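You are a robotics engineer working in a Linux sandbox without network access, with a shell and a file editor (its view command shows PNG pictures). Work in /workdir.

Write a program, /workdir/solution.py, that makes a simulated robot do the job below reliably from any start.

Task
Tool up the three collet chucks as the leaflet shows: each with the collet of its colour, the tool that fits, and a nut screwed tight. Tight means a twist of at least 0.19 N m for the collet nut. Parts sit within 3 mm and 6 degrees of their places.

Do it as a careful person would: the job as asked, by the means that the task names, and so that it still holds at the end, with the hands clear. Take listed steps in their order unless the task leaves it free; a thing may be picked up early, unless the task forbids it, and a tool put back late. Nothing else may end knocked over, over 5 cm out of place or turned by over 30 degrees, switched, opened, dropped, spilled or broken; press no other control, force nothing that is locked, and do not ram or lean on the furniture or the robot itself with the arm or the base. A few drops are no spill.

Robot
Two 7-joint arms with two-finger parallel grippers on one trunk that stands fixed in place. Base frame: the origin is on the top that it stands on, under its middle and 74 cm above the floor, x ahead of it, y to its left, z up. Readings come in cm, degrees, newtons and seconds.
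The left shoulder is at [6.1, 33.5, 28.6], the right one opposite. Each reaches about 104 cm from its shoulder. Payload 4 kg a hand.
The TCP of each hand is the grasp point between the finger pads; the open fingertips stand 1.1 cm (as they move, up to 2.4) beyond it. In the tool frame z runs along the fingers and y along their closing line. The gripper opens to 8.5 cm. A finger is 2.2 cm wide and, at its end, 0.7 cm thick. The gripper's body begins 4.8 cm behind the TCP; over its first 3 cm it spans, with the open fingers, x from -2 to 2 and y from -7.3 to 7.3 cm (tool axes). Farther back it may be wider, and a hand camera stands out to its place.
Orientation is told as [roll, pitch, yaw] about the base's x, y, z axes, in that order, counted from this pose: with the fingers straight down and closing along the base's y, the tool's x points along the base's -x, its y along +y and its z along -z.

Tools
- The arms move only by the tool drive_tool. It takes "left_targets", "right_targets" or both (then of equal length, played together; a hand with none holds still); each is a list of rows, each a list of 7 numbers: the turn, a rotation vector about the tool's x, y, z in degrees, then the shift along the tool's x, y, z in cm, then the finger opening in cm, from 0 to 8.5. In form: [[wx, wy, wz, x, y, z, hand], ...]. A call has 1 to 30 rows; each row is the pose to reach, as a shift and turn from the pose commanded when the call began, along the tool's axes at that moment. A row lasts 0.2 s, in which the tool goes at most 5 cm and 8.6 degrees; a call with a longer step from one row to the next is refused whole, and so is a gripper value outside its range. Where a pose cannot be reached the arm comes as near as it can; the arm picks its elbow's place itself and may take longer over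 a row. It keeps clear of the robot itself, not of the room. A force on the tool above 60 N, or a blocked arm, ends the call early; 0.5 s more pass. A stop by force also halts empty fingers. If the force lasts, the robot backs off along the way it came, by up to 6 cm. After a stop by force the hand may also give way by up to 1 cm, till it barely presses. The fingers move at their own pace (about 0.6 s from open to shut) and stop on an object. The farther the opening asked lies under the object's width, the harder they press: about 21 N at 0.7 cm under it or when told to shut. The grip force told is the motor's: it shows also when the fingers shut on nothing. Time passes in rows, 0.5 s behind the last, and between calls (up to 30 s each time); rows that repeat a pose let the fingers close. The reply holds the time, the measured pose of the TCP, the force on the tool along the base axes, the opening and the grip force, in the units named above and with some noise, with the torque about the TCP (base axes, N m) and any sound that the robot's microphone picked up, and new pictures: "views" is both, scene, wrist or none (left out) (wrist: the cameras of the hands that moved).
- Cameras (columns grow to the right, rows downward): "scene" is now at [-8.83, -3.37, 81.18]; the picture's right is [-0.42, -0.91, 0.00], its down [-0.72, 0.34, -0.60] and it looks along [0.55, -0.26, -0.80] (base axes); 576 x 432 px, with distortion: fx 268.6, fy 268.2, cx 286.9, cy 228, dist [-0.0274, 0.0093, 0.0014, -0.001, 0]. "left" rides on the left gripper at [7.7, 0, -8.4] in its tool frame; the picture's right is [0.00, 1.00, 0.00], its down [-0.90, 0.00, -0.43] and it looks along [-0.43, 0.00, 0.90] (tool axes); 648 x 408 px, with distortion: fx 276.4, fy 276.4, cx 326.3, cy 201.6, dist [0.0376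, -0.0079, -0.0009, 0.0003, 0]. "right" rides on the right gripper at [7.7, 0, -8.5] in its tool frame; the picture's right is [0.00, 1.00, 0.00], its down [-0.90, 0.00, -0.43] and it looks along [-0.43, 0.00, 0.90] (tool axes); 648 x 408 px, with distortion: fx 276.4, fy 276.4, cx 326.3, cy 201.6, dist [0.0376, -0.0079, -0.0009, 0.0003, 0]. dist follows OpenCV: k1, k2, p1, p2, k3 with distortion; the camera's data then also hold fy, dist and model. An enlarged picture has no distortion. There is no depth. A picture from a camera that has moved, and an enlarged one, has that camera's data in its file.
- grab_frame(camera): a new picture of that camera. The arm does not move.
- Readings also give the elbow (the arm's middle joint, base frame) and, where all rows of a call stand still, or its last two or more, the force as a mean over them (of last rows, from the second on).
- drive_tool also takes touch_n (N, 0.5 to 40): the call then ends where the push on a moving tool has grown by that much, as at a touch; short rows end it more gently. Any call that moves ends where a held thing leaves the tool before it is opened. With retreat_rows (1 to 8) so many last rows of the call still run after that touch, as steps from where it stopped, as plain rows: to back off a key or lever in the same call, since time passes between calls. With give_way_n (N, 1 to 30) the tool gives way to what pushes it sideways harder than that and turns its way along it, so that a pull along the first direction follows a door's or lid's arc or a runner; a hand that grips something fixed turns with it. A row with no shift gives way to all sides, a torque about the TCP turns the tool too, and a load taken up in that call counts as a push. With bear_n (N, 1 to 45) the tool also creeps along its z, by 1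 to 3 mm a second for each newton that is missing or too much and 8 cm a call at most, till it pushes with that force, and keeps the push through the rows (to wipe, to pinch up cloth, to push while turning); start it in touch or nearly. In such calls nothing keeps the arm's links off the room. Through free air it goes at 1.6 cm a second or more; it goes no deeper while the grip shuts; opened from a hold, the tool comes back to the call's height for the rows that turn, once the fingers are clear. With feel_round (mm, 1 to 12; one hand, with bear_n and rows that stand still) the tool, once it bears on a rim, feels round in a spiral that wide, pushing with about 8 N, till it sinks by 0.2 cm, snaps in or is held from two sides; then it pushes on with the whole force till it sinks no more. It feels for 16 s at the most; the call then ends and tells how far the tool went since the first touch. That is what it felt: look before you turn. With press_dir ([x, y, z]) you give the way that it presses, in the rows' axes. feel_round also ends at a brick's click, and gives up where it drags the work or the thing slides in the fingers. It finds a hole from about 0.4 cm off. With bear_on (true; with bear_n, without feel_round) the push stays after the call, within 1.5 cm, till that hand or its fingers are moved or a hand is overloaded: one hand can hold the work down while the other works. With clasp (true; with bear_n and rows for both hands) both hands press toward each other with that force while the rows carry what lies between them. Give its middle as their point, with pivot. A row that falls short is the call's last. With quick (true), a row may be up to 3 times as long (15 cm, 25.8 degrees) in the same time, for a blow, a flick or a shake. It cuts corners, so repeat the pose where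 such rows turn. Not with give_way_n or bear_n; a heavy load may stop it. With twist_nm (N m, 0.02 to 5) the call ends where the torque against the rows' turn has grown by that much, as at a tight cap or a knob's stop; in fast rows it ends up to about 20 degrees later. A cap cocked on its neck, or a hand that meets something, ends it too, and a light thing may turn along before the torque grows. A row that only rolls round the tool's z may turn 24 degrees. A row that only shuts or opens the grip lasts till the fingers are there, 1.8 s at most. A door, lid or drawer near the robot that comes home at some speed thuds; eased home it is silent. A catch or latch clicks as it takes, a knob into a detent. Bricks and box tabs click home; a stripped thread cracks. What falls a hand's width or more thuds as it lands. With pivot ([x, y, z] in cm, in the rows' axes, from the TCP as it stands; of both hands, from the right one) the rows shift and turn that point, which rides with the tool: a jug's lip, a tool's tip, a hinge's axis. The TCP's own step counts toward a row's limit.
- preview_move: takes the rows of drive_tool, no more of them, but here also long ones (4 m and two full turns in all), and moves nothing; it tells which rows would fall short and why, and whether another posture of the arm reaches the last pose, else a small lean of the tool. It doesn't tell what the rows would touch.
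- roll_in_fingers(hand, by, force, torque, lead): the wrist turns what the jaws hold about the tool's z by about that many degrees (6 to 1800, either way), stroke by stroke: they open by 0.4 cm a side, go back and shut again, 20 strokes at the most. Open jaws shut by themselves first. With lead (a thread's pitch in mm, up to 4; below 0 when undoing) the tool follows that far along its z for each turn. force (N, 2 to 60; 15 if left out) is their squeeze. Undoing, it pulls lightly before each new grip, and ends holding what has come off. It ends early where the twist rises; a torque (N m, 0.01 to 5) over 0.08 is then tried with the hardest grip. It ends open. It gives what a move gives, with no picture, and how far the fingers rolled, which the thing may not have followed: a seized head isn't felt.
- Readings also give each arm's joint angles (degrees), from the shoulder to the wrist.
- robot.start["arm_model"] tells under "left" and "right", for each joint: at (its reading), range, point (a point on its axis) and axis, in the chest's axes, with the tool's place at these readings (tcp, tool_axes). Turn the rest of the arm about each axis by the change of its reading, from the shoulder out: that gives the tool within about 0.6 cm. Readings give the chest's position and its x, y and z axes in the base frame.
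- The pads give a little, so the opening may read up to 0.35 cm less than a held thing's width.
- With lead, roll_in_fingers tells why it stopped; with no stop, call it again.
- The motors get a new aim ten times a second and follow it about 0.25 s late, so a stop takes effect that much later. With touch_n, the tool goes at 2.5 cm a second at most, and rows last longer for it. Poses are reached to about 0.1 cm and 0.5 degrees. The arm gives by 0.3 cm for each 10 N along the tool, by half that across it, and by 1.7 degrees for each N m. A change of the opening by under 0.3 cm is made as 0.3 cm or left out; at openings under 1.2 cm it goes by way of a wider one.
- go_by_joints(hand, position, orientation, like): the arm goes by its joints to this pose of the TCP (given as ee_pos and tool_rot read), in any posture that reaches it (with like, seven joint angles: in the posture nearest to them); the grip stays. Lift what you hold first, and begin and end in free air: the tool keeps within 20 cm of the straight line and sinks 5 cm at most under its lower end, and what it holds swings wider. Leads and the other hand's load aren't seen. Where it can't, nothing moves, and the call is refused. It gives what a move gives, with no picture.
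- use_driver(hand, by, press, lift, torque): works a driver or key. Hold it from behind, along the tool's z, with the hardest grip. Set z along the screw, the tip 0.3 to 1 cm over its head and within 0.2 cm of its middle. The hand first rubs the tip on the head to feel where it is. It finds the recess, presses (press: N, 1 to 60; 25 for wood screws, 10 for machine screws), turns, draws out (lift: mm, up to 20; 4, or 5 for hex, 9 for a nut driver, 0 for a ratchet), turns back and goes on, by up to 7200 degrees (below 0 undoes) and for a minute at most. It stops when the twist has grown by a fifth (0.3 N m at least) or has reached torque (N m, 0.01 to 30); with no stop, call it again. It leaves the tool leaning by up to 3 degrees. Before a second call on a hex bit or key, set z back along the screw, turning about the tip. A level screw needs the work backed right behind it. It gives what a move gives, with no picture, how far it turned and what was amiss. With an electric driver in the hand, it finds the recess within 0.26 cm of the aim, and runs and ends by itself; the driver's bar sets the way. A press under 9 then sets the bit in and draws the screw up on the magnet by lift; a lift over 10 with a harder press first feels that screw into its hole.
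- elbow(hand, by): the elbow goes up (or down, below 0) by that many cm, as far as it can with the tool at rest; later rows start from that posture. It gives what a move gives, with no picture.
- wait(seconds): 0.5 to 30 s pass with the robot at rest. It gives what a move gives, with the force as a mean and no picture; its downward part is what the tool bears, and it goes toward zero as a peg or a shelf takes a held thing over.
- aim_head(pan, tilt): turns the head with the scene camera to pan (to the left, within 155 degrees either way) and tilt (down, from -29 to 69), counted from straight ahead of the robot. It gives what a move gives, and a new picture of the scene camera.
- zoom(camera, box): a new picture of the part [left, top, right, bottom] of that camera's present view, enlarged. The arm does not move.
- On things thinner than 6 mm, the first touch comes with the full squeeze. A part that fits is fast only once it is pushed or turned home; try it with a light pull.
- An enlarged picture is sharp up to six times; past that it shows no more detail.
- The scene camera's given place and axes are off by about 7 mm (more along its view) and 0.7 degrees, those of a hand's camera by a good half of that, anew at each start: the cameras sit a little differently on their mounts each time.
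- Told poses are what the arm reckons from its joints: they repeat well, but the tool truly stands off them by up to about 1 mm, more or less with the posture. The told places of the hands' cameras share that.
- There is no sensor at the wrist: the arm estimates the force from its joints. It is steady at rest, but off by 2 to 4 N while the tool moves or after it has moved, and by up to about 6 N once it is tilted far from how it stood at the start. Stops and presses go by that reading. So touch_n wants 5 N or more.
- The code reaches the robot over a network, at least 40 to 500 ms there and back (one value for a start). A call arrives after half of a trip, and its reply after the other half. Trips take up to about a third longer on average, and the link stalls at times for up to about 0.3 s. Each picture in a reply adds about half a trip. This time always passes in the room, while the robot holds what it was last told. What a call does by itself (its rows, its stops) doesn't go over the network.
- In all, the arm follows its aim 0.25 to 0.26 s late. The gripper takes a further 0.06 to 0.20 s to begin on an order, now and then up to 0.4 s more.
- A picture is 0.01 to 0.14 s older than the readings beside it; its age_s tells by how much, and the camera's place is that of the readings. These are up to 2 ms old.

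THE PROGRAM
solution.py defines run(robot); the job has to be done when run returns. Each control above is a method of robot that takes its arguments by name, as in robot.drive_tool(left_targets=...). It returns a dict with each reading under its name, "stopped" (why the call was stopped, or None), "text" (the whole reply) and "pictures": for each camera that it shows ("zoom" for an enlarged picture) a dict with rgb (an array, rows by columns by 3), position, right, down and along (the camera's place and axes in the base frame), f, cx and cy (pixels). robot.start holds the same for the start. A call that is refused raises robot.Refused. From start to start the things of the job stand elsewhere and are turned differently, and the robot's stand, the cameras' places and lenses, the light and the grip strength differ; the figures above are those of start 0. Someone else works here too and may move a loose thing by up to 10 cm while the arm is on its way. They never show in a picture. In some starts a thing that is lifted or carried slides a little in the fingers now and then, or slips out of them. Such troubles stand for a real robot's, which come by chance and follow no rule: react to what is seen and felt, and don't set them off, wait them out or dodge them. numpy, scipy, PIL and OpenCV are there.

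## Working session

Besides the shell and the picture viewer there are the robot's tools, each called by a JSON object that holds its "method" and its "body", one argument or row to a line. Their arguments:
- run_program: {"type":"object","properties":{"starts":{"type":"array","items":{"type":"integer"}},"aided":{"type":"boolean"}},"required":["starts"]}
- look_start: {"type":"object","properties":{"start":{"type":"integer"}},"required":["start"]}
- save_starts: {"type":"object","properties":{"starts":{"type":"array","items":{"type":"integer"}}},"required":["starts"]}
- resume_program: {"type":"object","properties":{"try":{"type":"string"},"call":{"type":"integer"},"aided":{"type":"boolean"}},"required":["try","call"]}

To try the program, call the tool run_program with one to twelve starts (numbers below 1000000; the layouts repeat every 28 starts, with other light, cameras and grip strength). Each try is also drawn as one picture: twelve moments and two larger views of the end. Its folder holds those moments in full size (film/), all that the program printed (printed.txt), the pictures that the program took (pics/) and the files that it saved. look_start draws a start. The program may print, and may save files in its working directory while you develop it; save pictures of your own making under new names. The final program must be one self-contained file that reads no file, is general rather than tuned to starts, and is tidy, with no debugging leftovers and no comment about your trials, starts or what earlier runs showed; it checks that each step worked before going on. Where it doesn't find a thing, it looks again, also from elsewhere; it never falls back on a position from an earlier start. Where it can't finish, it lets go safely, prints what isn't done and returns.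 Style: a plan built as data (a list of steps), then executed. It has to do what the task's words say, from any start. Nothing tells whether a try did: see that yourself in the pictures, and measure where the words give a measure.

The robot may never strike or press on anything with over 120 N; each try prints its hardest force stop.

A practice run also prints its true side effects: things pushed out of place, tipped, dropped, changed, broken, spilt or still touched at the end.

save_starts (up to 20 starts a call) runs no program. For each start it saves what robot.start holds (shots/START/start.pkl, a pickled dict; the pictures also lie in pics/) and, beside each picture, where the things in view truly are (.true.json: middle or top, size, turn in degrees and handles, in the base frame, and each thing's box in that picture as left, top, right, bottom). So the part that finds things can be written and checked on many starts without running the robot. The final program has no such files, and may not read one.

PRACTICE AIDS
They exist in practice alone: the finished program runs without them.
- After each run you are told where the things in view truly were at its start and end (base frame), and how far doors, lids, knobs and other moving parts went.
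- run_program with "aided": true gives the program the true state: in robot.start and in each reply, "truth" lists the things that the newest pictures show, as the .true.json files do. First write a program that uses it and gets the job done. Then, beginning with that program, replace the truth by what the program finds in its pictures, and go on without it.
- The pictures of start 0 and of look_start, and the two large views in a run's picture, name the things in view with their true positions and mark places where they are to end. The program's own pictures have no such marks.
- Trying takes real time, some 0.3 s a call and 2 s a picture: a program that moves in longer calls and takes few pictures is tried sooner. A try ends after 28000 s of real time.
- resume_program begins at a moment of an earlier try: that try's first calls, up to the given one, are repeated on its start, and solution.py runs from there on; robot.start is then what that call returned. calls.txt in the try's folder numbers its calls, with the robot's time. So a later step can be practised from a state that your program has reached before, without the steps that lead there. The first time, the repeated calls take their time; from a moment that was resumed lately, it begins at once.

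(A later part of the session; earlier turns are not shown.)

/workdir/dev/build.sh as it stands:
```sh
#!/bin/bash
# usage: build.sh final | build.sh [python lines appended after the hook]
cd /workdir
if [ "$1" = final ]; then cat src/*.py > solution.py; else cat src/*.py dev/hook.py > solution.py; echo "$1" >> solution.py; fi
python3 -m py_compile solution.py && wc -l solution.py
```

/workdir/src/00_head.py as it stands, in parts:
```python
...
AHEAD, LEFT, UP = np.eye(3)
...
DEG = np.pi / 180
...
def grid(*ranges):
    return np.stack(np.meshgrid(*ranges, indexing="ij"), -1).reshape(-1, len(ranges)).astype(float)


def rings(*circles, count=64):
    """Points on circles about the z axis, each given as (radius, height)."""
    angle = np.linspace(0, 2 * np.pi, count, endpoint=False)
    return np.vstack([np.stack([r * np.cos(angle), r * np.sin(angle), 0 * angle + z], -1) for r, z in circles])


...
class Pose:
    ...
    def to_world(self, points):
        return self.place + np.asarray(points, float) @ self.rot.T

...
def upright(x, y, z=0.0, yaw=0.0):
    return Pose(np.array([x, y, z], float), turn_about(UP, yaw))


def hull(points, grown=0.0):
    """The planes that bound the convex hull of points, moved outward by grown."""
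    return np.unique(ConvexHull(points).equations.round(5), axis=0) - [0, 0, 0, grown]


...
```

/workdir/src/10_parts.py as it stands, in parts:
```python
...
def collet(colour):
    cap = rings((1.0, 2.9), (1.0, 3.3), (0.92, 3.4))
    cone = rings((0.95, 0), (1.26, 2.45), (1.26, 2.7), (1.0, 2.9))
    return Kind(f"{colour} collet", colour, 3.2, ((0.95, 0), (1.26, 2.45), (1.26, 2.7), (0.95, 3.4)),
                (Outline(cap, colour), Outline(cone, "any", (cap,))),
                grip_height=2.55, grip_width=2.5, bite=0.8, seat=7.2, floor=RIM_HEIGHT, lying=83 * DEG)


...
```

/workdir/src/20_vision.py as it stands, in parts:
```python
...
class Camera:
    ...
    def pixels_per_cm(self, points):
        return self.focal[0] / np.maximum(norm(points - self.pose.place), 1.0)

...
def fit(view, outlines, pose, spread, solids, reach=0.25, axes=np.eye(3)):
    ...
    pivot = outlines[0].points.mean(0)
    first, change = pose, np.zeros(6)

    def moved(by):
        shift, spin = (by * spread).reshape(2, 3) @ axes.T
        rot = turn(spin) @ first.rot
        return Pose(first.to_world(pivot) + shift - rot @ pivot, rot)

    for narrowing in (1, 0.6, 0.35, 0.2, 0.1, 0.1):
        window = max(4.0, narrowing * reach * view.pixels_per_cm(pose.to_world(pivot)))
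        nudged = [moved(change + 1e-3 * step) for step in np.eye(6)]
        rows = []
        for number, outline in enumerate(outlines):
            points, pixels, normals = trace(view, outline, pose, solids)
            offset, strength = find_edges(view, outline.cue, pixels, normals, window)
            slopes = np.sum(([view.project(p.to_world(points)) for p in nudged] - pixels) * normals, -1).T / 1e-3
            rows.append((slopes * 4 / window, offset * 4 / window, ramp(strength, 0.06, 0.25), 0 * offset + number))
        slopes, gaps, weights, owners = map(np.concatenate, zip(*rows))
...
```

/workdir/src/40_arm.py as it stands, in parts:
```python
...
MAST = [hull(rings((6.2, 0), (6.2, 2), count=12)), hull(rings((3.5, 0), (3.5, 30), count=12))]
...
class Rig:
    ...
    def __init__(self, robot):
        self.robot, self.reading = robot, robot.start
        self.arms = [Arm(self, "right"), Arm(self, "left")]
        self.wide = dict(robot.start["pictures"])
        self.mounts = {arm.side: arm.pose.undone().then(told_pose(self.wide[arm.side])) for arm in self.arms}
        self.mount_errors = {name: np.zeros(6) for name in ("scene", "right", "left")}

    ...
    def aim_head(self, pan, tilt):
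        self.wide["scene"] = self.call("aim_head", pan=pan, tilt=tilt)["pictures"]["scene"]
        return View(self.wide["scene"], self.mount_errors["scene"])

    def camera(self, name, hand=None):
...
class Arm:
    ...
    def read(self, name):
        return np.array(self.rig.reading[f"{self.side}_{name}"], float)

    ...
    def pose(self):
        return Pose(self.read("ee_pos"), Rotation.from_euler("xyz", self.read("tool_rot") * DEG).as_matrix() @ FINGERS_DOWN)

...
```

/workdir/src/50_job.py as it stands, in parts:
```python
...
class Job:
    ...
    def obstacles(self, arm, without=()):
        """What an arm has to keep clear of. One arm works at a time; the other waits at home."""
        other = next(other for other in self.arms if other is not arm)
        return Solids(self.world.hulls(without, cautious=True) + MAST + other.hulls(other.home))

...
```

View /workdir/pics/a.png

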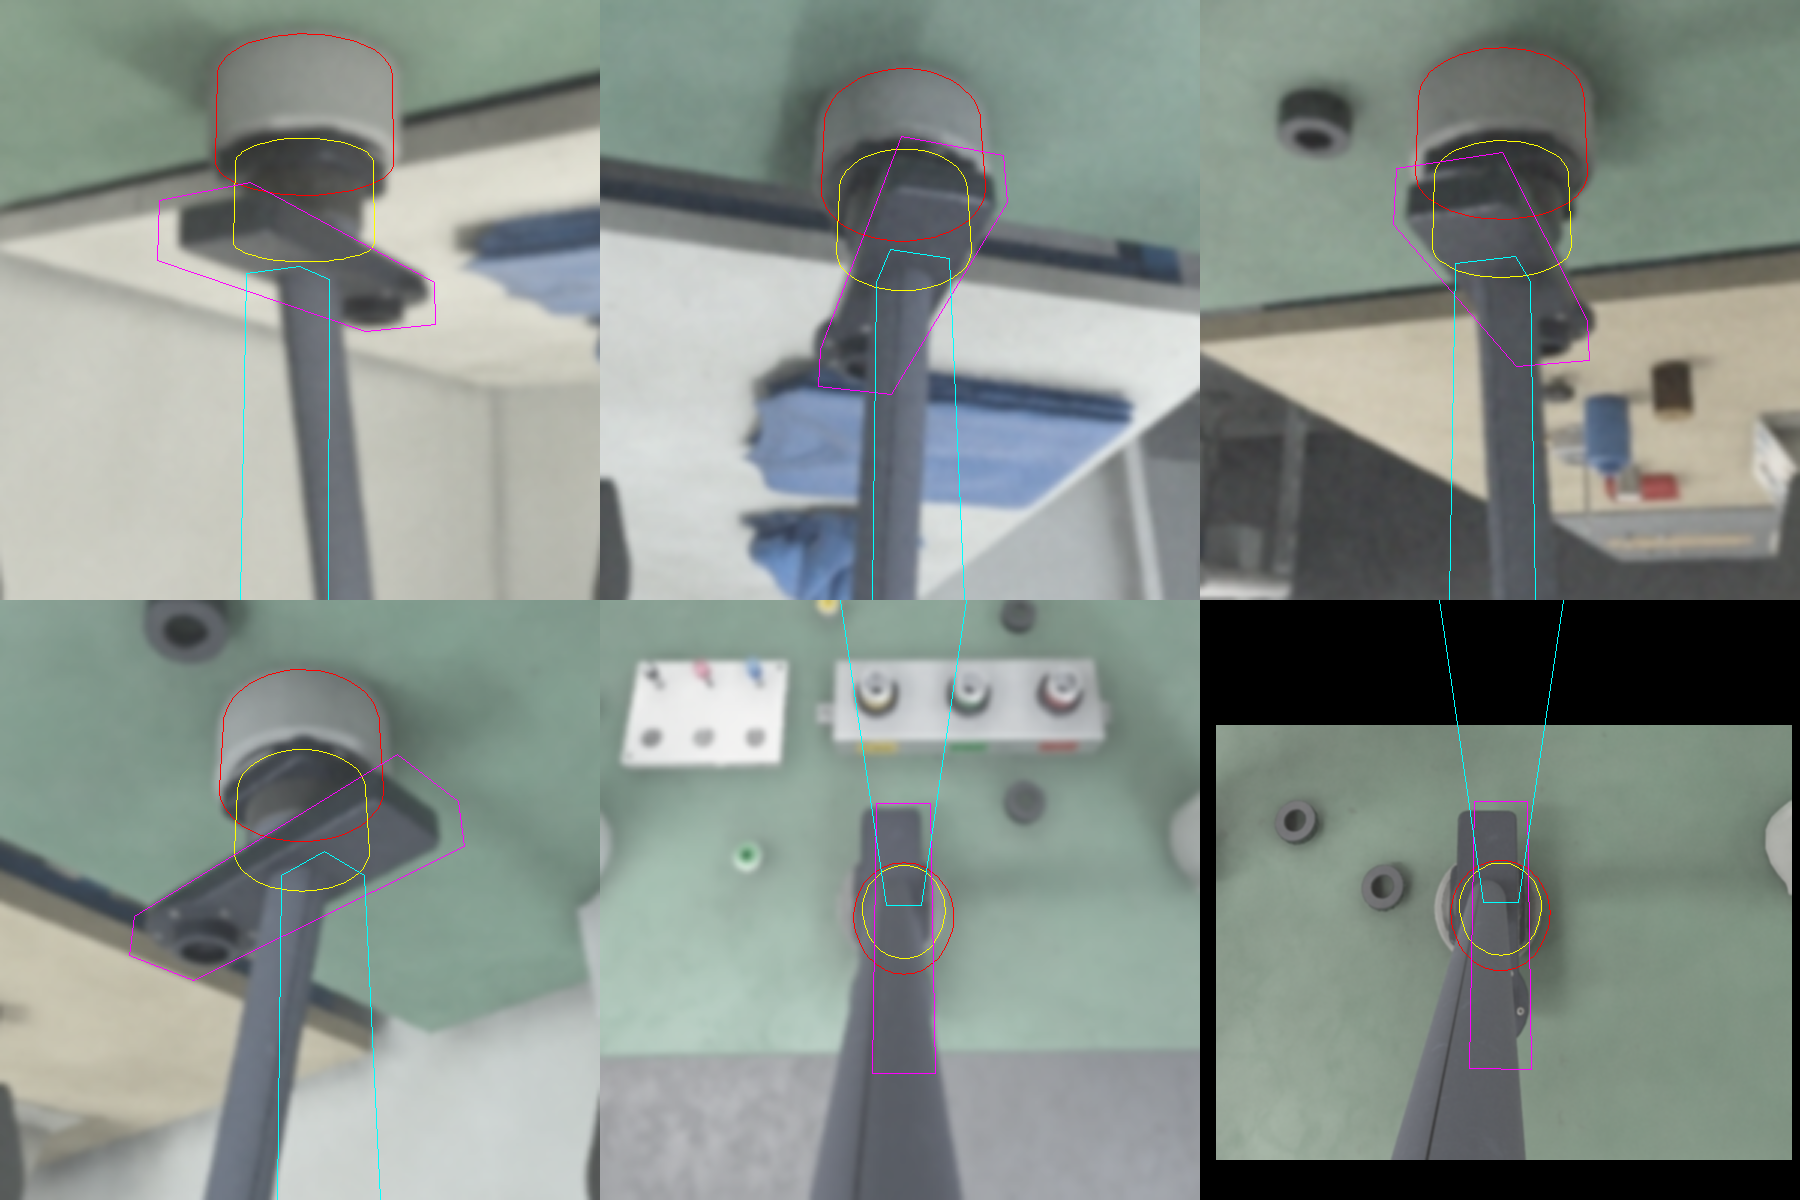

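```bash
cd /workdir; python3 - <<'E'
s=open('src/40_arm.py').read()
a=s.index('MAST = '); b=s.index('\n',a)
s=s[:a]+'''MAST = [rings((5.1, 0), (5.1, 4.8), (3.6, 8.5), count=12), grid([-12, 7.6], [-2.7, 2.7], [8.2, 10.9]),
        np.vstack([rings((2.2, 10), count=8), rings((2.4, 70), count=8) - 12 * AHEAD])]'''+s[b:]
s=s.replace('''        self.mount_errors = {name''','''        self.mast = []
        self.mount_errors = {name''')
s=s.replace('''["pictures"]["scene"]
        return View''','''["pictures"]["scene"]
        self.mast = [hull(upright(0, 0, 0, pan * DEG).to_world(piece)) for piece in MAST]
        return View''')
open('src/40_arm.py','w').write(s)
s=open('src/50_job.py').read()
s=s.replace('+ MAST +','+ self.rig.mast +')
open('src/50_job.py','w').write(s)
s=open('src/20_vision.py').read()
s=s.replace("window = max(4.0, narrowing * reach * view.pixels_per_cm(pose.to_world(pivot)))","window = max(4.0, max(narrowing * reach, 0.1) * view.pixels_per_cm(pose.to_world(pivot)))")
s=s.replace("for narrowing in (1, 0.6, 0.35, 0.2, 0.1, 0.1):","for narrowing in (1, 0.6, 0.3, 0, 0):")
open('src/20_vision.py','w').write(s)
s=open('src/10_parts.py').read()
s=s.replace("cap = rings((1.0, 2.9), (1.0, 3.3), (0.92, 3.4))","cap = rings((0.96, 2.9), (0.96, 3.34), (0.9, 3.4))")
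open('src/10_parts.py','w').write(s)
E
dev/build.sh "KEEP=True"
```

```text
1586 solution.py
```

{"method": "run_program", "body": {
  "starts": [0,20,13],
  "aided": true
}}

```text
start 0: the program ran to its end; ended at 1074 s after 472 calls; force stops 0; side effects: none; picture: runs/013_start0/film.png
truly, at the start (base frame, cm): yellow collet middle [27.8, 3.0, 1.7], turned 118.0 degrees; grinding point middle [30.0, -7.0, 3.9], turned 0.0 degrees; green collet middle [22.3, -22.9, 1.7], turned -16.0 degrees; deburring brush middle [35.5, -7.0, 3.9], turned 0.0 degrees; red collet middle [53.2, -19.8, 1.7], turned -89.0 degrees; edge finder middle [24.5, -7.0, 3.9], turned 0.0 degrees; collet nut middle [57.1, -27.4, 1.0], turned -13.0 degrees; collet nut middle [85.4, -17.6, 1.0], turned 15.0 degrees; collet nut middle [83.0, -9.5, 1.0], turned -51.0 degrees; leaflet middle [61.1, 20.6, 13.3], turned -13.0 degrees
truly, at the end (base frame, cm): yellow collet middle [48.5, -10.0, 8.9], turned 113.0 degrees; grinding point middle [48.5, -9.9, 10.1], turned -15.0 degrees; green collet middle [58.0, -10.0, 8.9], turned -50.0 degrees; deburring brush middle [58.0, -10.1, 10.1], turned -14.0 degrees; red collet middle [67.5, -10.0, 8.9], turned -13.0 degrees; edge finder middle [67.5, -10.0, 10.1], turned -30.0 degrees; collet nut middle [48.5, -10.0, 9.6], turned -11.0 degrees; collet nut middle [58.0, -10.0, 9.6], turned 3.0 degrees; collet nut middle [83.0, -9.5, 1.0], turned -51.0 degrees
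put the edge finder into the red chuck: the edge finder did not stay in the red chuck
put the edge finder into the red chuck: no edge finder was found
put the edge finder into the red chuck: no edge finder was found
put the edge finder into the red chuck: no edge finder was found
Not done: put the edge finder into the red chuck; set a nut on the red chuck; screw the nut of the red chuck tight

start 20: the program ran to its end; ended at 947 s after 573 calls; force stops 0; side effects: none; picture: runs/013_start20/film.png
truly, at the start (base frame, cm): yellow collet middle [58.9, -2.6, 1.7], turned -103.0 degrees; grinding point middle [70.0, 7.0, 3.9], turned 180.0 degrees; green collet middle [72.3, 25.2, 1.7], turned 73.0 degrees; deburring brush middle [64.5, 7.0, 3.9], turned -180.0 degrees; red collet middle [37.8, -5.9, 1.7], turned 0.0 degrees; edge finder middle [75.5, 7.0, 3.9], turned 180.0 degrees; collet nut middle [29.9, 23.8, 1.0], turned -9.0 degrees; collet nut middle [8.5, 19.7, 1.0], turned 18.0 degrees; collet nut middle [2.1, 10.4, 1.0], turned 127.0 degrees; leaflet middle [55.2, -23.4, 13.3], turned -173.0 degrees
truly, at the end (base frame, cm): yellow collet middle [51.5, 10.0, 8.9], turned -73.0 degrees; grinding point middle [70.0, 7.0, 3.9], turned 180.0 degrees; green collet middle [41.9, 10.0, 8.9], turned -7.0 degrees; deburring brush middle [42.0, 10.0, 10.1], turned 165.0 degrees; red collet middle [32.5, 10.0, 8.9], turned 7.0 degrees; edge finder middle [32.5, 9.9, 10.1], turned 149.0 degrees; collet nut middle [42.0, 10.0, 9.6], turned -5.0 degrees; collet nut middle [8.5, 19.7, 1.0], turned 18.0 degrees; collet nut middle [2.1, 10.4, 1.0], turned 127.0 degrees
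put the yellow collet into the yellow chuck: the yellow collet slipped out of the fingers
put the yellow collet into the yellow chuck: the yellow chuck is not in view
put the yellow collet into the yellow chuck: the yellow collet could not be taken
put the yellow collet into the yellow chuck: the yellow collet could not be taken
put the edge finder into the red chuck: the edge finder did not stay in the red chuck
put the edge finder into the red chuck: no clear way for the right arm
put the edge finder into the red chuck: go_by_joints was refused: it found no way there; nothing moved
put the edge finder into the red chuck: go_by_joints was refused: it found no way there; nothing moved
Not done: put the yellow collet into the yellow chuck; put the grinding point into the yellow chuck; put the edge finder into the red chuck; set a nut on the yellow chuck; screw the nut of the yellow chuck tight; set a nut on the red chuck; screw the nut of the red chuck tight

start 13: the program ran to its end; ended at 839 s after 339 calls; force stops 0; side effects: none; picture: runs/013_start13/film.png
truly, at the start (base frame, cm): yellow collet middle [35.0, 54.2, 1.7], turned 178.0 degrees; grinding point middle [51.6, 40.3, 3.9], turned -135.0 degrees; green collet middle [65.6, 49.3, 1.7], turned 95.0 degrees; deburring brush middle [47.7, 36.4, 3.9], turned -135.0 degrees; red collet middle [52.0, 55.8, 1.7], turned 82.0 degrees; edge finder middle [55.5, 44.2, 3.9], turned -135.0 degrees; collet nut middle [30.9, 14.5, 1.0], turned 139.0 degrees; collet nut middle [21.4, -1.4, 1.0], turned 95.0 degrees; collet nut middle [4.6, -15.3, 1.0], turned 165.0 degrees; leaflet middle [51.6, 9.3, 13.3], turned -149.0 degrees
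truly, at the end (base frame, cm): yellow collet middle [36.4, 29.4, 8.9], turned 158.0 degrees; grinding point middle [36.4, 29.3, 10.1], turned -150.0 degrees; green collet middle [29.7, 22.6, 8.9], turned 74.0 degrees; deburring brush middle [29.6, 22.6, 10.1], turned 180.0 degrees; red collet middle [22.9, 15.9, 8.9], turned 39.0 degrees; edge finder middle [22.9, 15.9, 10.1], turned -165.0 degrees; collet nut middle [36.4, 29.3, 9.6], turned 84.0 degrees; collet nut middle [29.7, 22.6, 9.6], turned -175.0 degrees; collet nut middle [4.6, -15.3, 1.0], turned 165.0 degrees
put the red collet into the red chuck: the red collet slipped out of the fingers
put the edge finder into the red chuck: the edge finder did not stay in the red chuck
put the edge finder into the red chuck: no clear way for the left arm
put the edge finder into the red chuck: the edge finder is out of reach
put the edge finder into the red chuck: the edge finder is out of reach
Not done: put the edge finder into the red chuck; set a nut on the red chuck; screw the nut of the red chuck tight
```

```bash
cd /workdir; ls; wc -l src/*; cat dev/build.sh; cat dev/hook.py
```

```text
__pycache__
dev
pics
runs
shots
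solution.py
src
start0
  166 src/00_head.py
   85 src/10_parts.py
  247 src/20_vision.py
  164 src/30_world.py
  335 src/40_arm.py
  473 src/50_job.py
   37 src/60_plan.py
 1507 total
#!/bin/bash
# usage: build.sh final | build.sh [python lines appended after the hook]
cd /workdir
if [ "$1" = final ]; then cat src/*.py > solution.py; else cat src/*.py dev/hook.py > solution.py; echo "$1" >> solution.py; fi
python3 -m py_compile solution.py && wc -l solution.py


# ===== development hook =====
import pickle, time, traceback, os
np.set_printoptions(precision=2, suppress=True, linewidth=200)
_log = open('log.txt', 'w'); _S = {'n': 0, 'pic': 0, 'truth': [], 'job': None}
def log(*a): print('[%d %.0fs]' % (_S['n'], _S['job'].rig.reading['t'] if _S['job'] else 0), *a, file=_log, flush=True)
_call = Rig.call
def _c(self, control, **k):
    _S['n'] += 1
    try: r = _call(self, control, **k)
    except Trouble as t: log('REFUSED', t); raise
    if r.get('truth') is not None: _S['truth'] = r['truth']
    if r.get('pictures'): _S['last'] = list(r['pictures'].values())[0]
    side = k.get('hand') or next((s for s in ('left', 'right') if s + '_targets' in k), None)
    ex = [x for x in r['text'].split('\n') if not x.startswith(('left_', 'right_', 'chest', 'head pan', 't:', 'right joints allow', 'left joints allow', 'stopped: None'))]
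    if side:
        log('  ', control[:5], side[0], r[side + '_ee_pos'], r[side + '_tool_rot'], 'w', r[side + '_gripper_width'], 'F', r[side + '_force'], 'T', r[side + '_ft_torque'][2], 'q', np.round(r[side + '_joint angles']).astype(int), ex or '')
    return r
Rig.call = _c
def tru(kind, near):
    m = [t for t in _S['truth'] if t['name'].endswith(kind.name)]
    return min(m, key=lambda t: norm(np.array(t['centre']) - near)) if m else None
def vs(part):
    t = tru(part.kind, part.middle)
    return '%s %s sl%.1f' % (part.kind.name, part.middle, slant(part.pose.axis) / DEG) + (' ERR %s tilt %s' % (part.middle - t['centre'], t['tilt']) if t else '')
def overlay(tag, view, items, keep=None):
    im = np.ascontiguousarray(view.rgb[..., ::-1].astype(np.uint8))
    for outs, pose in items:
        for o in outs:
            for p in trace(view, o, pose, Solids([BENCH_TOP]), 50)[1]: cv2.circle(im, tuple(int(x * 16) for x in p), 12, (255, 0, 255), -1, cv2.LINE_AA, 4)
    cv2.imwrite('o%03d_%s.jpg' % (_S['n'], tag), im)
    if KEEP: pickle.dump(dict(pic=_S['last'], items=[(p.place, p.rot) for _, p in items], truth=_S['truth'], errs=_S['job'].rig.mount_errors, read={k: v for k, v in _S['job'].rig.reading.items() if k not in ('pictures', 'text', 'arm_model')}, keep=keep), open('k%03d_%s.pkl' % (_S['n'], tag), 'wb'))
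_zoom = Rig.zoom
def _z(self, *a):
    _S['view'] = _zoom(self, *a); return _S['view']
Rig.zoom = _z
def after(name, f):
    g = getattr(Job, name)
    def w(self, *a, **k):
        t0 = time.process_time(); r = g(self, *a, **k); _S['cpu'] = time.process_time() - t0; f(self, r, *a, **k); return r
    w.__name__ = name; setattr(Job, name, w)
    for i, s in enumerate(PLAN):
        if s.action is g: PLAN[i] = s._replace(action=w)
after('calibrate', lambda j, r, side: log('CAL', side, {k: np.append(v[:3], v[3:] / DEG) for k, v in j.rig.mount_errors.items()}, 'block', j.world.block.place, heading(j.world.block.rot[:, 0]) / DEG, [c.colour for c in j.world.chucks], 'leaflet', j.world.leaflet.to_world([0, LEAFLET_DEPTH / 2, 0]), 'wall', j.world.wall(), len(j.sightings)))
after('survey', lambda j, r: log('SURVEY', [(p.kind.name, p.middle.round(1).tolist(), round(slant(p.pose.axis) / DEG)) for p in j.world.loose], 'missing', [k.name for k in j.missing()]))
after('plan_take', lambda j, r, *a: log('PLAN', vs(r[0]), r[1][0].arm.side, 'cost %.1f tilt %.0f cpu %.1f' % (r[1][0].cost, slant(-r[1][0].goal.axis) / DEG, _S['cpu'])))
after('travel', lambda j, r, *a: log('AT cost %.1f cpu %.1f' % (r.cost, _S['cpu'])))
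def _la(j, r, arm, part, reach): log('LOOK', r, vs(part)); overlay('look', _S['view'], [(part.kind.outlines, part.pose)], part.kind.name)
after('look_again', _la)
def _mh(j, r, arm, view, *a):
    p = Part(arm.held.kind, arm.pose.then(arm.held.pose)); log('HELD', vs(p), 'in hand', arm.held.pose.place, arm.held.pose.axis); overlay('held', view, [(p.kind.outlines, p.pose)], p.kind.name)
after('measure_held', _mh)
after('find_chuck', lambda j, r, cam, view, chuck, reach: log('CHUCK', cam, chuck.colour, r))
def _in(j, r, arm, chuck, kind): log('INSPECT', r and vs(r)); overlay('insp', _S['view'], [(kind.outlines, r.pose)] if r else [], kind.name)
after('inspect', _in)
_init = Job.__init__
def _i(self, robot): _init(self, robot); _S['job'] = self
Job.__init__ = _i
_carry = carry_out
def carry_out(job, step):
    i = [s.text for s in PLAN].index(step.text)
    log('STEP', i, step.text)
    if i > LAST: return True
    ok = _carry(job, step)
    if EXTRA and i == LAST: EXTRA(job)
    return ok
_print = print
def print(*a, **k):
    if 'file' not in k: log('PRINT', *a)
    _print(*a, **k)
_run = run
def run(robot):
    t0 = time.process_time()
    try: _run(robot)
    except Exception: log(traceback.format_exc()); _print(traceback.format_exc()[-900:])
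    log('END cpu %.0f' % (time.process_time() - t0))
KEEP, LAST, EXTRA = False, 99, None
```

```bash
cd /workdir; cat src/00_head.py src/10_parts.py src/20_vision.py
```

```text
"""Tool up three collet chucks: collets, then tools, then nuts screwed tight.

Lengths are in cm and angles in radians unless a name says degrees; places are in the base frame.
The head camera maps the bench, the hand cameras are calibrated on the chucks and measure every
part before it is taken, while it is held and after it is placed.
"""
from collections import namedtuple
from dataclasses import dataclass, field
from itertools import permutations, product

import cv2
import numpy as np
from scipy import ndimage
from scipy.optimize import least_squares
from scipy.sparse.csgraph import dijkstra
from scipy.spatial import ConvexHull
from scipy.spatial.transform import Rotation


class Trouble(Exception):
    """A step did not go as it should; the text tells what was seen or felt."""


# ---------------------------------------------------------------------------------- geometry

AHEAD, LEFT, UP = np.eye(3)
FINGERS_DOWN = np.diag([-1.0, 1.0, -1.0])
DEG = np.pi / 180


def norm(v):
    return np.linalg.norm(v, axis=-1)


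def unit(v):
    return v / np.maximum(norm(v), 1e-9)[..., None]


def inverse(rot):
    return np.swapaxes(rot, -1, -2)


def apply(rot, v):
    return (rot @ np.asarray(v, float)[..., None])[..., 0]


def turn(vector):
    """Rotation matrices of rotation vectors."""
    vector = np.asarray(vector, float)
    return Rotation.from_rotvec(vector.reshape(-1, 3)).as_matrix().reshape(vector.shape[:-1] + (3, 3))


def turn_about(axis, angle):
    return turn(np.asarray(angle, float)[..., None] * axis)


def turn_vector(rot):
    return Rotation.from_matrix(rot.reshape(-1, 3, 3)).as_rotvec().reshape(rot.shape[:-2] + (3,))


def turn_between(a, b):
    """The smallest rotation that takes direction a to direction b."""
    across = np.cross(a, b)
    return turn_about(unit(across) if norm(across) > 1e-6 else LEFT, np.arctan2(norm(across), a @ b))


def slant(axis):
    """Angle between an axis and the vertical."""
    return np.arccos(np.clip(axis[..., 2], -1, 1))


def heading(direction):
    return np.arctan2(direction[1], direction[0])


def ramp(value, low, high):
    return np.clip((value - low) / (high - low), 0, 1)


def hand_rotation(yaw, tilt):
    """Hand axes with a level closing line; a positive tilt lowers the camera's side."""
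    return turn_about(UP, yaw) @ turn_about(LEFT, -np.asarray(tilt, float)) @ FINGERS_DOWN


def grid(*ranges):
    return np.stack(np.meshgrid(*ranges, indexing="ij"), -1).reshape(-1, len(ranges)).astype(float)


def rings(*circles, count=64):
    """Points on circles about the z axis, each given as (radius, height)."""
    angle = np.linspace(0, 2 * np.pi, count, endpoint=False)
    return np.vstack([np.stack([r * np.cos(angle), r * np.sin(angle), 0 * angle + z], -1) for r, z in circles])


def box_corners(size):
    return grid([-0.5, 0.5], [-0.5, 0.5], [0, 1]) * size


@dataclass
class Pose:
    place: np.ndarray
    rot: np.ndarray = field(default_factory=lambda: np.eye(3))

    @property
    def axis(self):
        return self.rot[..., 2]

    def to_world(self, points):
        return self.place + np.asarray(points, float) @ self.rot.T

    def to_local(self, points):
        return (points - self.place) @ self.rot

    def then(self, inner):
        return Pose(self.place + apply(self.rot, inner.place), self.rot @ inner.rot)

    def undone(self):
        return Pose(-apply(inverse(self.rot), self.place), inverse(self.rot))

    def shifted(self, by):
        return Pose(self.place + by, self.rot)

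    def __getitem__(self, index):
        return Pose(self.place[index], self.rot[index])


def upright(x, y, z=0.0, yaw=0.0):
    return Pose(np.array([x, y, z], float), turn_about(UP, yaw))


def hull(points, grown=0.0):
    """The planes that bound the convex hull of points, moved outward by grown."""
    return np.unique(ConvexHull(points).equations.round(5), axis=0) - [0, 0, 0, grown]


def hull_of_spheres(spheres):
    directions = unit(np.delete(grid([-1, 0, 1], [-1, 0, 1], [-1, 0, 1]), 13, 0))
    along = unit(spheres[-1, :3] - spheres[0, :3])
    normals = directions @ turn_between(UP, along).T
    return np.c_[normals, -np.max(spheres[:, :3] @ normals.T + spheres[:, 3:], 0)]


class Solids:
    """Convex bodies, each given by its bounding planes."""

    def __init__(self, hulls):
        self.planes = np.vstack(hulls).astype(np.float32)
        self.first = np.cumsum([0] + [len(planes) for planes in hulls[:-1]])

    def _heights(self, points):
        return np.asarray(points, np.float32) @ self.planes[:, :3].T + self.planes[:, 3]

    def distances(self, points):
        """From each point to each body; never more than the true distance."""
        return np.maximum.reduceat(self._heights(points), self.first, -1)

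    def hide(self, eye, points):
        """Whether a body stands between the eye and each point."""
        at_eye = self._heights(eye)
        fall = at_eye - self._heights(points) - 0.1
        share = at_eye / np.where(np.abs(fall) < 1e-6, 1e-6, fall)
        enter = np.maximum.reduceat(np.where(fall > -1e-6, share, 0), self.first, -1)
        leave = np.minimum.reduceat(np.where(fall > -1e-6, 1, share), self.first, -1)
        return np.any(np.maximum(enter, 0) < np.minimum(leave, 1), -1)


# ------------------------------------------------------------------------------- the parts

# An outline is the edge of the convex hull of its points. The cue names the picture in which the
# inside is brighter than the outside; where it lies behind one of the hiders it is not looked for.
Outline = namedtuple("Outline", "points cue hiders", defaults=((),))

FLANGE_TOP = 6.4
RIM_HEIGHT = 9.4
CAP_HEIGHT = 10.6
THREAD_LEAD_MM = 1.5
TIGHT_NM = 0.19

BLOCK_SIZE = np.array([28.0, 8.6, 5.0])
STAND_SIZE = np.array([17.0, 11.0, 1.8])
LEAFLET_WIDTH, LEAFLET_DEPTH, LEAFLET_HEIGHT, LEAFLET_LEAN = 42.0, 19.3, 26.5, 15.0
LEAFLET_SHAPE = np.array([[x, y, z] for x in (-LEAFLET_WIDTH / 2, LEAFLET_WIDTH / 2) for y, z in (
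    (0, 0), (0, 0.5), (LEAFLET_LEAN - 0.2, LEAFLET_HEIGHT), (LEAFLET_LEAN + 0.2, LEAFLET_HEIGHT), (LEAFLET_DEPTH, 0))])
STAND_HOLE_FLOOR = 0.4

# A chuck's place is the middle of the top of its dark flange.
CHUCK_ROW = grid([-9.5, 0, 9.5], [0], [FLANGE_TOP])
NOSE_PROFILE = ((1.65, 0), (1.65, RIM_HEIGHT - FLANGE_TOP))
FLANGE_PROFILE = ((2.3, 0), (2.3, BLOCK_SIZE[2] - FLANGE_TOP))
FLANGE = [Outline(rings(*FLANGE_PROFILE), "dark", (rings(*NOSE_PROFILE),))]
BAND = rings((1.65, 0.75))


@dataclass(frozen=True, eq=False)
class Kind:
    """A body of revolution; heights count from its foot."""
    name: str
    mark: str          # the colour by which it is found ...
    mark_height: float  # ... and where that is
    profile: tuple     # (radius, height) of its convex hull
    outlines: tuple
    grip_height: float
    grip_width: float
    bite: float        # how far the fingertips reach past the grip height
    seat: float        # height of its foot when it is home in a chuck
    floor: float       # what the fingertips stay above when they put it there
    lying: float       # slant of its axis when it lies on its side

    @property
    def length(self):
        return max(z for _, z in self.profile)

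    @property
    def radius(self):
        return max(r for r, _ in self.profile)


def collet(colour):
    cap = rings((0.96, 2.9), (0.96, 3.34), (0.9, 3.4))
    cone = rings((0.95, 0), (1.26, 2.45), (1.26, 2.7), (1.0, 2.9))
    return Kind(f"{colour} collet", colour, 3.2, ((0.95, 0), (1.26, 2.45), (1.26, 2.7), (0.95, 3.4)),
                (Outline(cap, colour), Outline(cone, "any", (cap,))),
                grip_height=2.55, grip_width=2.5, bite=0.8, seat=7.2, floor=RIM_HEIGHT, lying=83 * DEG)


def tool(name, mark, shank_radius, head, nose=(), lying=86 * DEG):
    """A tool with a head in one colour, on top of which there may be a steel nose."""
    head_points, shank = rings(*head), rings((shank_radius - 0.04, 0), (shank_radius, 0.04), (shank_radius, 4.5))
    steel = [rings(*piece) for piece in nose]
    outlines = [Outline(head_points, mark, tuple(steel)), Outline(shank, "any", (head_points,))]
    outlines += [Outline(piece, "any", tuple(steel[i + 1:])) for i, piece in enumerate(steel)]
    profile = ((shank_radius, 0),) + head + sum(nose, ())
    return Kind(name, mark, 5.5, profile, tuple(outlines), grip_height=5.25, grip_width=2 * max(head)[0],
                bite=0.7, seat=6.6, floor=CAP_HEIGHT, lying=lying)


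NUT_BODY = ((2.05, 0), (2.05, 1.9), (1.98, 2.0))
NUT = Kind("nut", "dark", 1.2, NUT_BODY, (Outline(rings(*NUT_BODY), "dark"), Outline(rings((1.1, 2.0)), "any")),
           grip_height=1.0, grip_width=4.15, bite=0.6, seat=8.6, floor=FLANGE_TOP, lying=90 * DEG)
NUT_START = 9.2  # height of a nut's foot when it rests on the start of the thread

# What the leaflet shows: by the colour of the chuck, its collet and the tool whose shank fits that.
COLLETS = {colour: collet(colour) for colour in ("yellow", "green", "red")}
TOOLS = {
    "yellow": tool("grinding point", "pink", 0.3, ((0.7, 4.52), (0.75, 4.6), (0.75, 6.2), (0.3, 7.0))),
    "green": tool("deburring brush", "blue", 0.4, ((0.45, 4.35), (0.75, 4.6), (0.75, 6.0), (0.66, 7.0))),
    "red": tool("edge finder", "dark", 0.5, ((0.7, 4.4), (0.7, 6.0)),
                nose=(((0.5, 6.0), (0.5, 6.45)), ((0.2, 6.45), (0.2, 7.0))), lying=87 * DEG),
}


# ---------------------------------------------------------------------------------- vision

def told_pose(picture):
    axes = np.array([picture["right"], picture["down"], picture["along"]], float).T
    return Pose(np.array(picture["position"], float), Rotation.from_matrix(axes).as_matrix())


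class Camera:
    """A pinhole at its told pose, which is corrected by the error of its mount as far as that is known."""

    def __init__(self, picture, told, mount_error):
        self.focal = np.array([picture["f"], picture.get("fy", picture["f"])], float)
        self.centre = np.array([picture["cx"], picture["cy"]], float)
        self.size = np.array(picture["rgb"].shape[1::-1])
        self.told = told
        self.correct(mount_error)

    def correct(self, mount_error):
        self.pose = self.told.then(Pose(mount_error[:3], turn(mount_error[3:])))

    def project(self, points):
        local = self.pose.to_local(points)
        return self.centre + self.focal * local[..., :2] / np.maximum(local[..., 2:], 0.5)

    def shows(self, pixels, border=0):
        return np.all((pixels >= border) & (pixels <= self.size - 1 - border), -1)

    def pixels_per_cm(self, points):
        return self.focal[0] / np.maximum(norm(points - self.pose.place), 1.0)

    def at_height(self, point, z):
        """Where the line of sight through a point has that height."""
        sight = point - self.pose.place
        return point + sight * (z - point[2]) / min(sight[2], -1e-3)


class View(Camera):
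    """One picture, without distortion."""

    def __init__(self, picture, mount_error):
        super().__init__(picture, told_pose(picture), mount_error)
        rgb = np.ascontiguousarray(picture["rgb"])
        if picture.get("dist") is not None:
            lens = np.diag([*self.focal, 1.0])
            lens[:2, 2] = self.centre
            maps = cv2.initUndistortRectifyMap(lens, np.array(picture["dist"], float), None, lens,
                                               rgb.shape[1::-1], cv2.CV_32FC1)
            rgb = cv2.remap(rgb, *maps, cv2.INTER_LINEAR, borderMode=cv2.BORDER_REPLICATE)
        self.rgb = cv2.GaussianBlur(rgb.astype(np.float32), (0, 0), 1.0)
        self.layers = {}

    def layer(self, name):
        if name not in self.layers:
            make = self._membership if name.startswith("is ") else self._cue
            self.layers[name] = np.asarray(make(name), np.float32)
        return self.layers[name]

    def _cue(self, name):
        """A picture that steps by about one at the edge of a thing."""
        r, g, b = np.moveaxis(self.rgb, -1, 0)
        return {"yellow": lambda: (np.minimum(r, g) - b) / 70,
                "green": lambda: (g - r) / 45,
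                "red": lambda: (r - g) / 70,
                "pink": lambda: (r - g) / 55,
                "blue": lambda: (b - r) / 55,
                "dark": lambda: (r + b - 2.5 * g) / 40,
                "plain": lambda: (r + b - 2 * g) / 25,
                "any": lambda: self.rgb / 45}[name]()

    def _membership(self, name):
        """From zero to one, how well each pixel fits a colour."""
        r, g, b = np.moveaxis(self.rgb, -1, 0)
        over_red, over_blue = np.log((g + 6) / (r + 6)), np.log((g + 6) / (b + 6))
        green, cool = over_red + over_blue, over_red - over_blue
        tinted = ramp(np.abs(cool), 0.35, 0.5)
        bench = ramp(green, 0.13, 0.21) * ramp(green, 0.7, 0.55) * (1 - tinted)
        light = g / (np.median(g[bench > 0.5]) if np.mean(bench > 0.5) > 0.03 else 115.0)
        dark = ramp(light, 0.5, 0.38)
        return {"is bench": lambda: bench * (1 - dark),
                "is dark": lambda: (np.maximum(dark, ramp(green, 0.14, 0.06) * ramp(light, 0.85, 0.65))
                                    * (1 - tinted) * ramp(green, 0.7, 0.55) * ramp(green, -0.4, -0.25)),
                "is pale": lambda: ramp(green, 0.2, 0.12) * ramp(np.abs(cool), 0.35, 0.25) * ramp(light, 0.6, 0.9),
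                "is yellow": lambda: (ramp(over_blue, 0.35, 0.55) * ramp(over_red, 0.12, 0.04)
                                      * ramp(over_red, -0.55, -0.4)),
                "is green": lambda: ramp(green, 0.48, 0.66) * ramp(over_red, 0.25, 0.35) * ramp(over_blue, 0.12, 0.2),
                "is red": lambda: ramp(over_red, -0.25, -0.45) * ramp(over_blue, 0.4, 0.3),
                "is pink": lambda: (ramp(over_red, -0.18, -0.3) * ramp(over_red, -0.9, -0.7)
                                    * ramp(over_blue, 0.12, 0.02)),
                "is blue": lambda: ramp(cool, 0.22, 0.34) * ramp(over_blue, -0.05, -0.13)}[name]()

    def sample(self, name, pixels):
        """A layer at pixels of any shape: the nearest value for many, interpolated for few."""
        layer = self.layer(name)
        if not 0 < pixels.size < 40000:
            column, row = np.moveaxis(np.clip(np.rint(pixels), 0, self.size - 1).astype(np.int32), -1, 0)
            return layer[row, column]
        values = cv2.remap(layer, pixels.reshape(1, -1, 2).astype(np.float32), None, cv2.INTER_LINEAR,
                           borderMode=cv2.BORDER_REPLICATE)
        return values.reshape(pixels.shape[:-1] + layer.shape[2:])

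    def silhouette(self, points):
        """The convex hull of points in the picture: its corners' indices and pixels, its sides' normals."""
        pixels = self.project(points)
        index = cv2.convexHull(pixels.astype(np.float32), returnPoints=False)[:, 0]
        corners = pixels[index]
        side = np.roll(corners, -1, 0) - corners
        normals = unit(np.stack([side[:, 1], -side[:, 0]], -1))
        return index, corners, normals * np.sign(np.sum(normals * (corners - corners.mean(0))))


def trace(view, outline, pose, solids, count=80):
    """Evenly spread visible points of an outline: in its own frame, as pixels, and their normals."""
    index, corners, normals = view.silhouette(pose.to_world(outline.points))
    length = norm(np.roll(corners, -1, 0) - corners)
    ends = np.cumsum(length)
    along = (np.arange(count) + 0.5) / count * ends[-1]
    side = np.searchsorted(ends, along)
    share = ((ends[side] - along) / length[side])[:, None]
    points = share * outline.points[index][side] + (1 - share) * outline.points[np.roll(index, -1)][side]
    pixels = view.project(pose.to_world(points))
    visible = view.shows(pixels, 3) & ~solids.hide(view.pose.place, pose.to_world(points))
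    for hider in outline.hiders:
        _, around, outward = view.silhouette(pose.to_world(hider))
        visible &= np.max(np.sum((pixels[:, None] - around) * outward, -1), 1) > 2
    return points[visible], pixels[visible], normals[side][visible]


def contrast(view, cue, pixels, normals, gap):
    """How much the cue falls across an edge, from gap pixels inside to gap pixels outside."""
    step = view.sample(cue, pixels - gap * normals) - view.sample(cue, pixels + gap * normals)
    return norm(step) / 1.7 if cue == "any" else step


def find_edges(view, cue, pixels, normals, reach):
    """Along each normal, the offset of the clearest edge within reach, and its strength."""
    offsets = np.linspace(-reach, reach, 25)
    places = pixels[:, None] + offsets[:, None] * normals[:, None]
    strength = contrast(view, cue, places, normals[:, None], max(1.5, reach / 8))
    rows = np.arange(len(pixels))
    peak = (strength[:, 1:-1] >= strength[:, :-2]) & (strength[:, 1:-1] > strength[:, 2:])
    rank = peak * np.tanh(2 * strength[:, 1:-1]) * (1 - 0.5 * np.abs(offsets[1:-1]) / reach)
    best = 1 + np.argmax(rank, 1)
    before, top, after = (strength[rows, best + k] for k in (-1, 0, 1))
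    between = np.clip(0.5 * (before - after) / np.minimum(before - 2 * top + after, -1e-6), -1, 1)
    return offsets[best] + between * (offsets[1] - offsets[0]), np.where(rank.max(1) > 0, top, 0)


def slide(view, outlines, pose, shifts, solids):
    """The score of that one of the shifts which best lays the outlines on edges, and the pose after it."""
    middle = pose.to_world(outlines[0].points.mean(0))
    moves = view.project(middle + shifts) - view.project(middle)
    gap = max(1.5, 0.12 * view.pixels_per_cm(middle))
    score = np.zeros(len(shifts))
    for number, outline in enumerate(outlines):
        _, pixels, normals = trace(view, outline, pose, solids, count=40)
        step = contrast(view, outline.cue, pixels + moves[:, None], normals, gap)
        score += np.tanh(1.5 * step).sum(1) / max(len(pixels), 16) * (0.4 if number else 1)
    return score.max(), pose.shifted(shifts[np.argmax(score)])


def level_shifts(reach, step=0.12):
    steps = np.arange(-reach, reach + step / 2, step)
    shifts = grid(steps, steps, [0])
    return shifts[norm(shifts) <= reach + step / 2]


def fit(view, outlines, pose, spread, solids, reach=0.25, axes=np.eye(3)):
    """Lay outlines on the picture's edges, which are sought up to reach (cm) away.

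    spread tells how far the pose may be off: three shifts along the axes and three turns about them.
    Returns the pose and, for each outline, the share of its visible part that was found.
    """
    spread = np.asarray(spread, float)
    pivot = outlines[0].points.mean(0)
    first, change = pose, np.zeros(6)

    def moved(by):
        shift, spin = (by * spread).reshape(2, 3) @ axes.T
        rot = turn(spin) @ first.rot
        return Pose(first.to_world(pivot) + shift - rot @ pivot, rot)

    for narrowing in (1, 0.6, 0.3, 0, 0):
        window = max(4.0, max(narrowing * reach, 0.1) * view.pixels_per_cm(pose.to_world(pivot)))
        nudged = [moved(change + 1e-3 * step) for step in np.eye(6)]
        rows = []
        for number, outline in enumerate(outlines):
            points, pixels, normals = trace(view, outline, pose, solids)
            offset, strength = find_edges(view, outline.cue, pixels, normals, window)
            slopes = np.sum(([view.project(p.to_world(points)) for p in nudged] - pixels) * normals, -1).T / 1e-3
            rows.append((slopes * 4 / window, offset * 4 / window, ramp(strength, 0.06, 0.25), 0 * offset + number))
        slopes, gaps, weights, owners = map(np.concatenate, zip(*rows))
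        step = np.zeros(6)
        for tolerance in (6, 3, 2, 1.5):
            trust = weights / (1 + ((gaps - slopes @ step) / tolerance) ** 2) ** 2 / 6
            step = np.linalg.solve(slopes.T * trust @ slopes + np.eye(6), slopes.T * trust @ gaps - change)
        change = change + step
        pose = moved(change)
    found = (weights > 0.5) & (np.abs(gaps - slopes @ step) < 1.8)
    return pose, [found[owners == n].sum() / max(np.sum(owners == n), 25) for n in range(len(outlines))]


def match_template(view, template, places, facing=None):
    """The score and level pose at which a template's points best meet the colours that they ask for.

    facing is a point that has to lie in front of it, on the side of its -y.
    """
    def best_of(places, yaws):
        scores = np.zeros((len(yaws), len(places)))
        for score, rot in zip(scores, turn_about(UP, yaws)):
            for layer, points in template:
                pixels = view.project(places[:, None] + points @ rot.T)
                score += np.mean(view.sample(layer, pixels) * view.shows(pixels), 1) / len(template)
            if facing is not None:
                score *= (facing - places) @ rot[:, 1] < 0
        i, j = np.unravel_index(np.argmax(scores), scores.shape)
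        return scores[i, j], places[j], yaws[i]

    _, place, yaw = best_of(places, np.arange(0, 360, 6) * DEG)
    score, place, yaw = best_of(place + level_shifts(2.5, 0.25), yaw + np.arange(-6, 7) * DEG)
    return score, upright(*place, yaw)


def border(size, margin, height, count=7):
    """Points along a rectangle that lies margin outside one of that size."""
    x, y = size[:2] / 2 + margin
    return np.vstack([grid(np.linspace(-x, x, count), [-y, y], [height]), grid([-x, x], [-y / 2, 0, y / 2], [height])])


def leaflet_face(across, up):
    """Points of the leaflet's face, by their shares of its half width and of its height."""
    return grid(across, up) @ [[LEAFLET_WIDTH / 2, 0, 0], [0, LEAFLET_LEAN, LEAFLET_HEIGHT]]


BLOCK_TEMPLATE = [
    ("is pale", border(BLOCK_SIZE, -0.9, BLOCK_SIZE[2])),
    ("is dark", (CHUCK_ROW[:, None] + rings((2.0, -0.4), count=8)).reshape(-1, 3)),
    ("is bench", border(BLOCK_SIZE, 2.0, BLOCK_SIZE[2] / 2))]
STAND_TEMPLATE = [
    ("is pale", np.vstack([border(STAND_SIZE, -0.9, STAND_SIZE[2]), grid([-3, 3], [-3, 0, 3], [STAND_SIZE[2]])])),
    ("is bench", border(STAND_SIZE, 1.4, STAND_SIZE[2] / 2))]
LEAFLET_TEMPLATE = [
    ("is pale", leaflet_face(np.linspace(-0.94, 0.94, 9), [0.07])),
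    ("is pale", leaflet_face([-0.94, 0, 0.94], [0.25, 0.5, 0.75, 0.92])),
    ("is bench", grid(np.linspace(-0.5, 0.5, 9) * LEAFLET_WIDTH, [-1.8], [0])),
    ("is bench", grid([-LEAFLET_WIDTH / 2 - 2, LEAFLET_WIDTH / 2 + 2], [0, 1.5, 3], [0]))]
```

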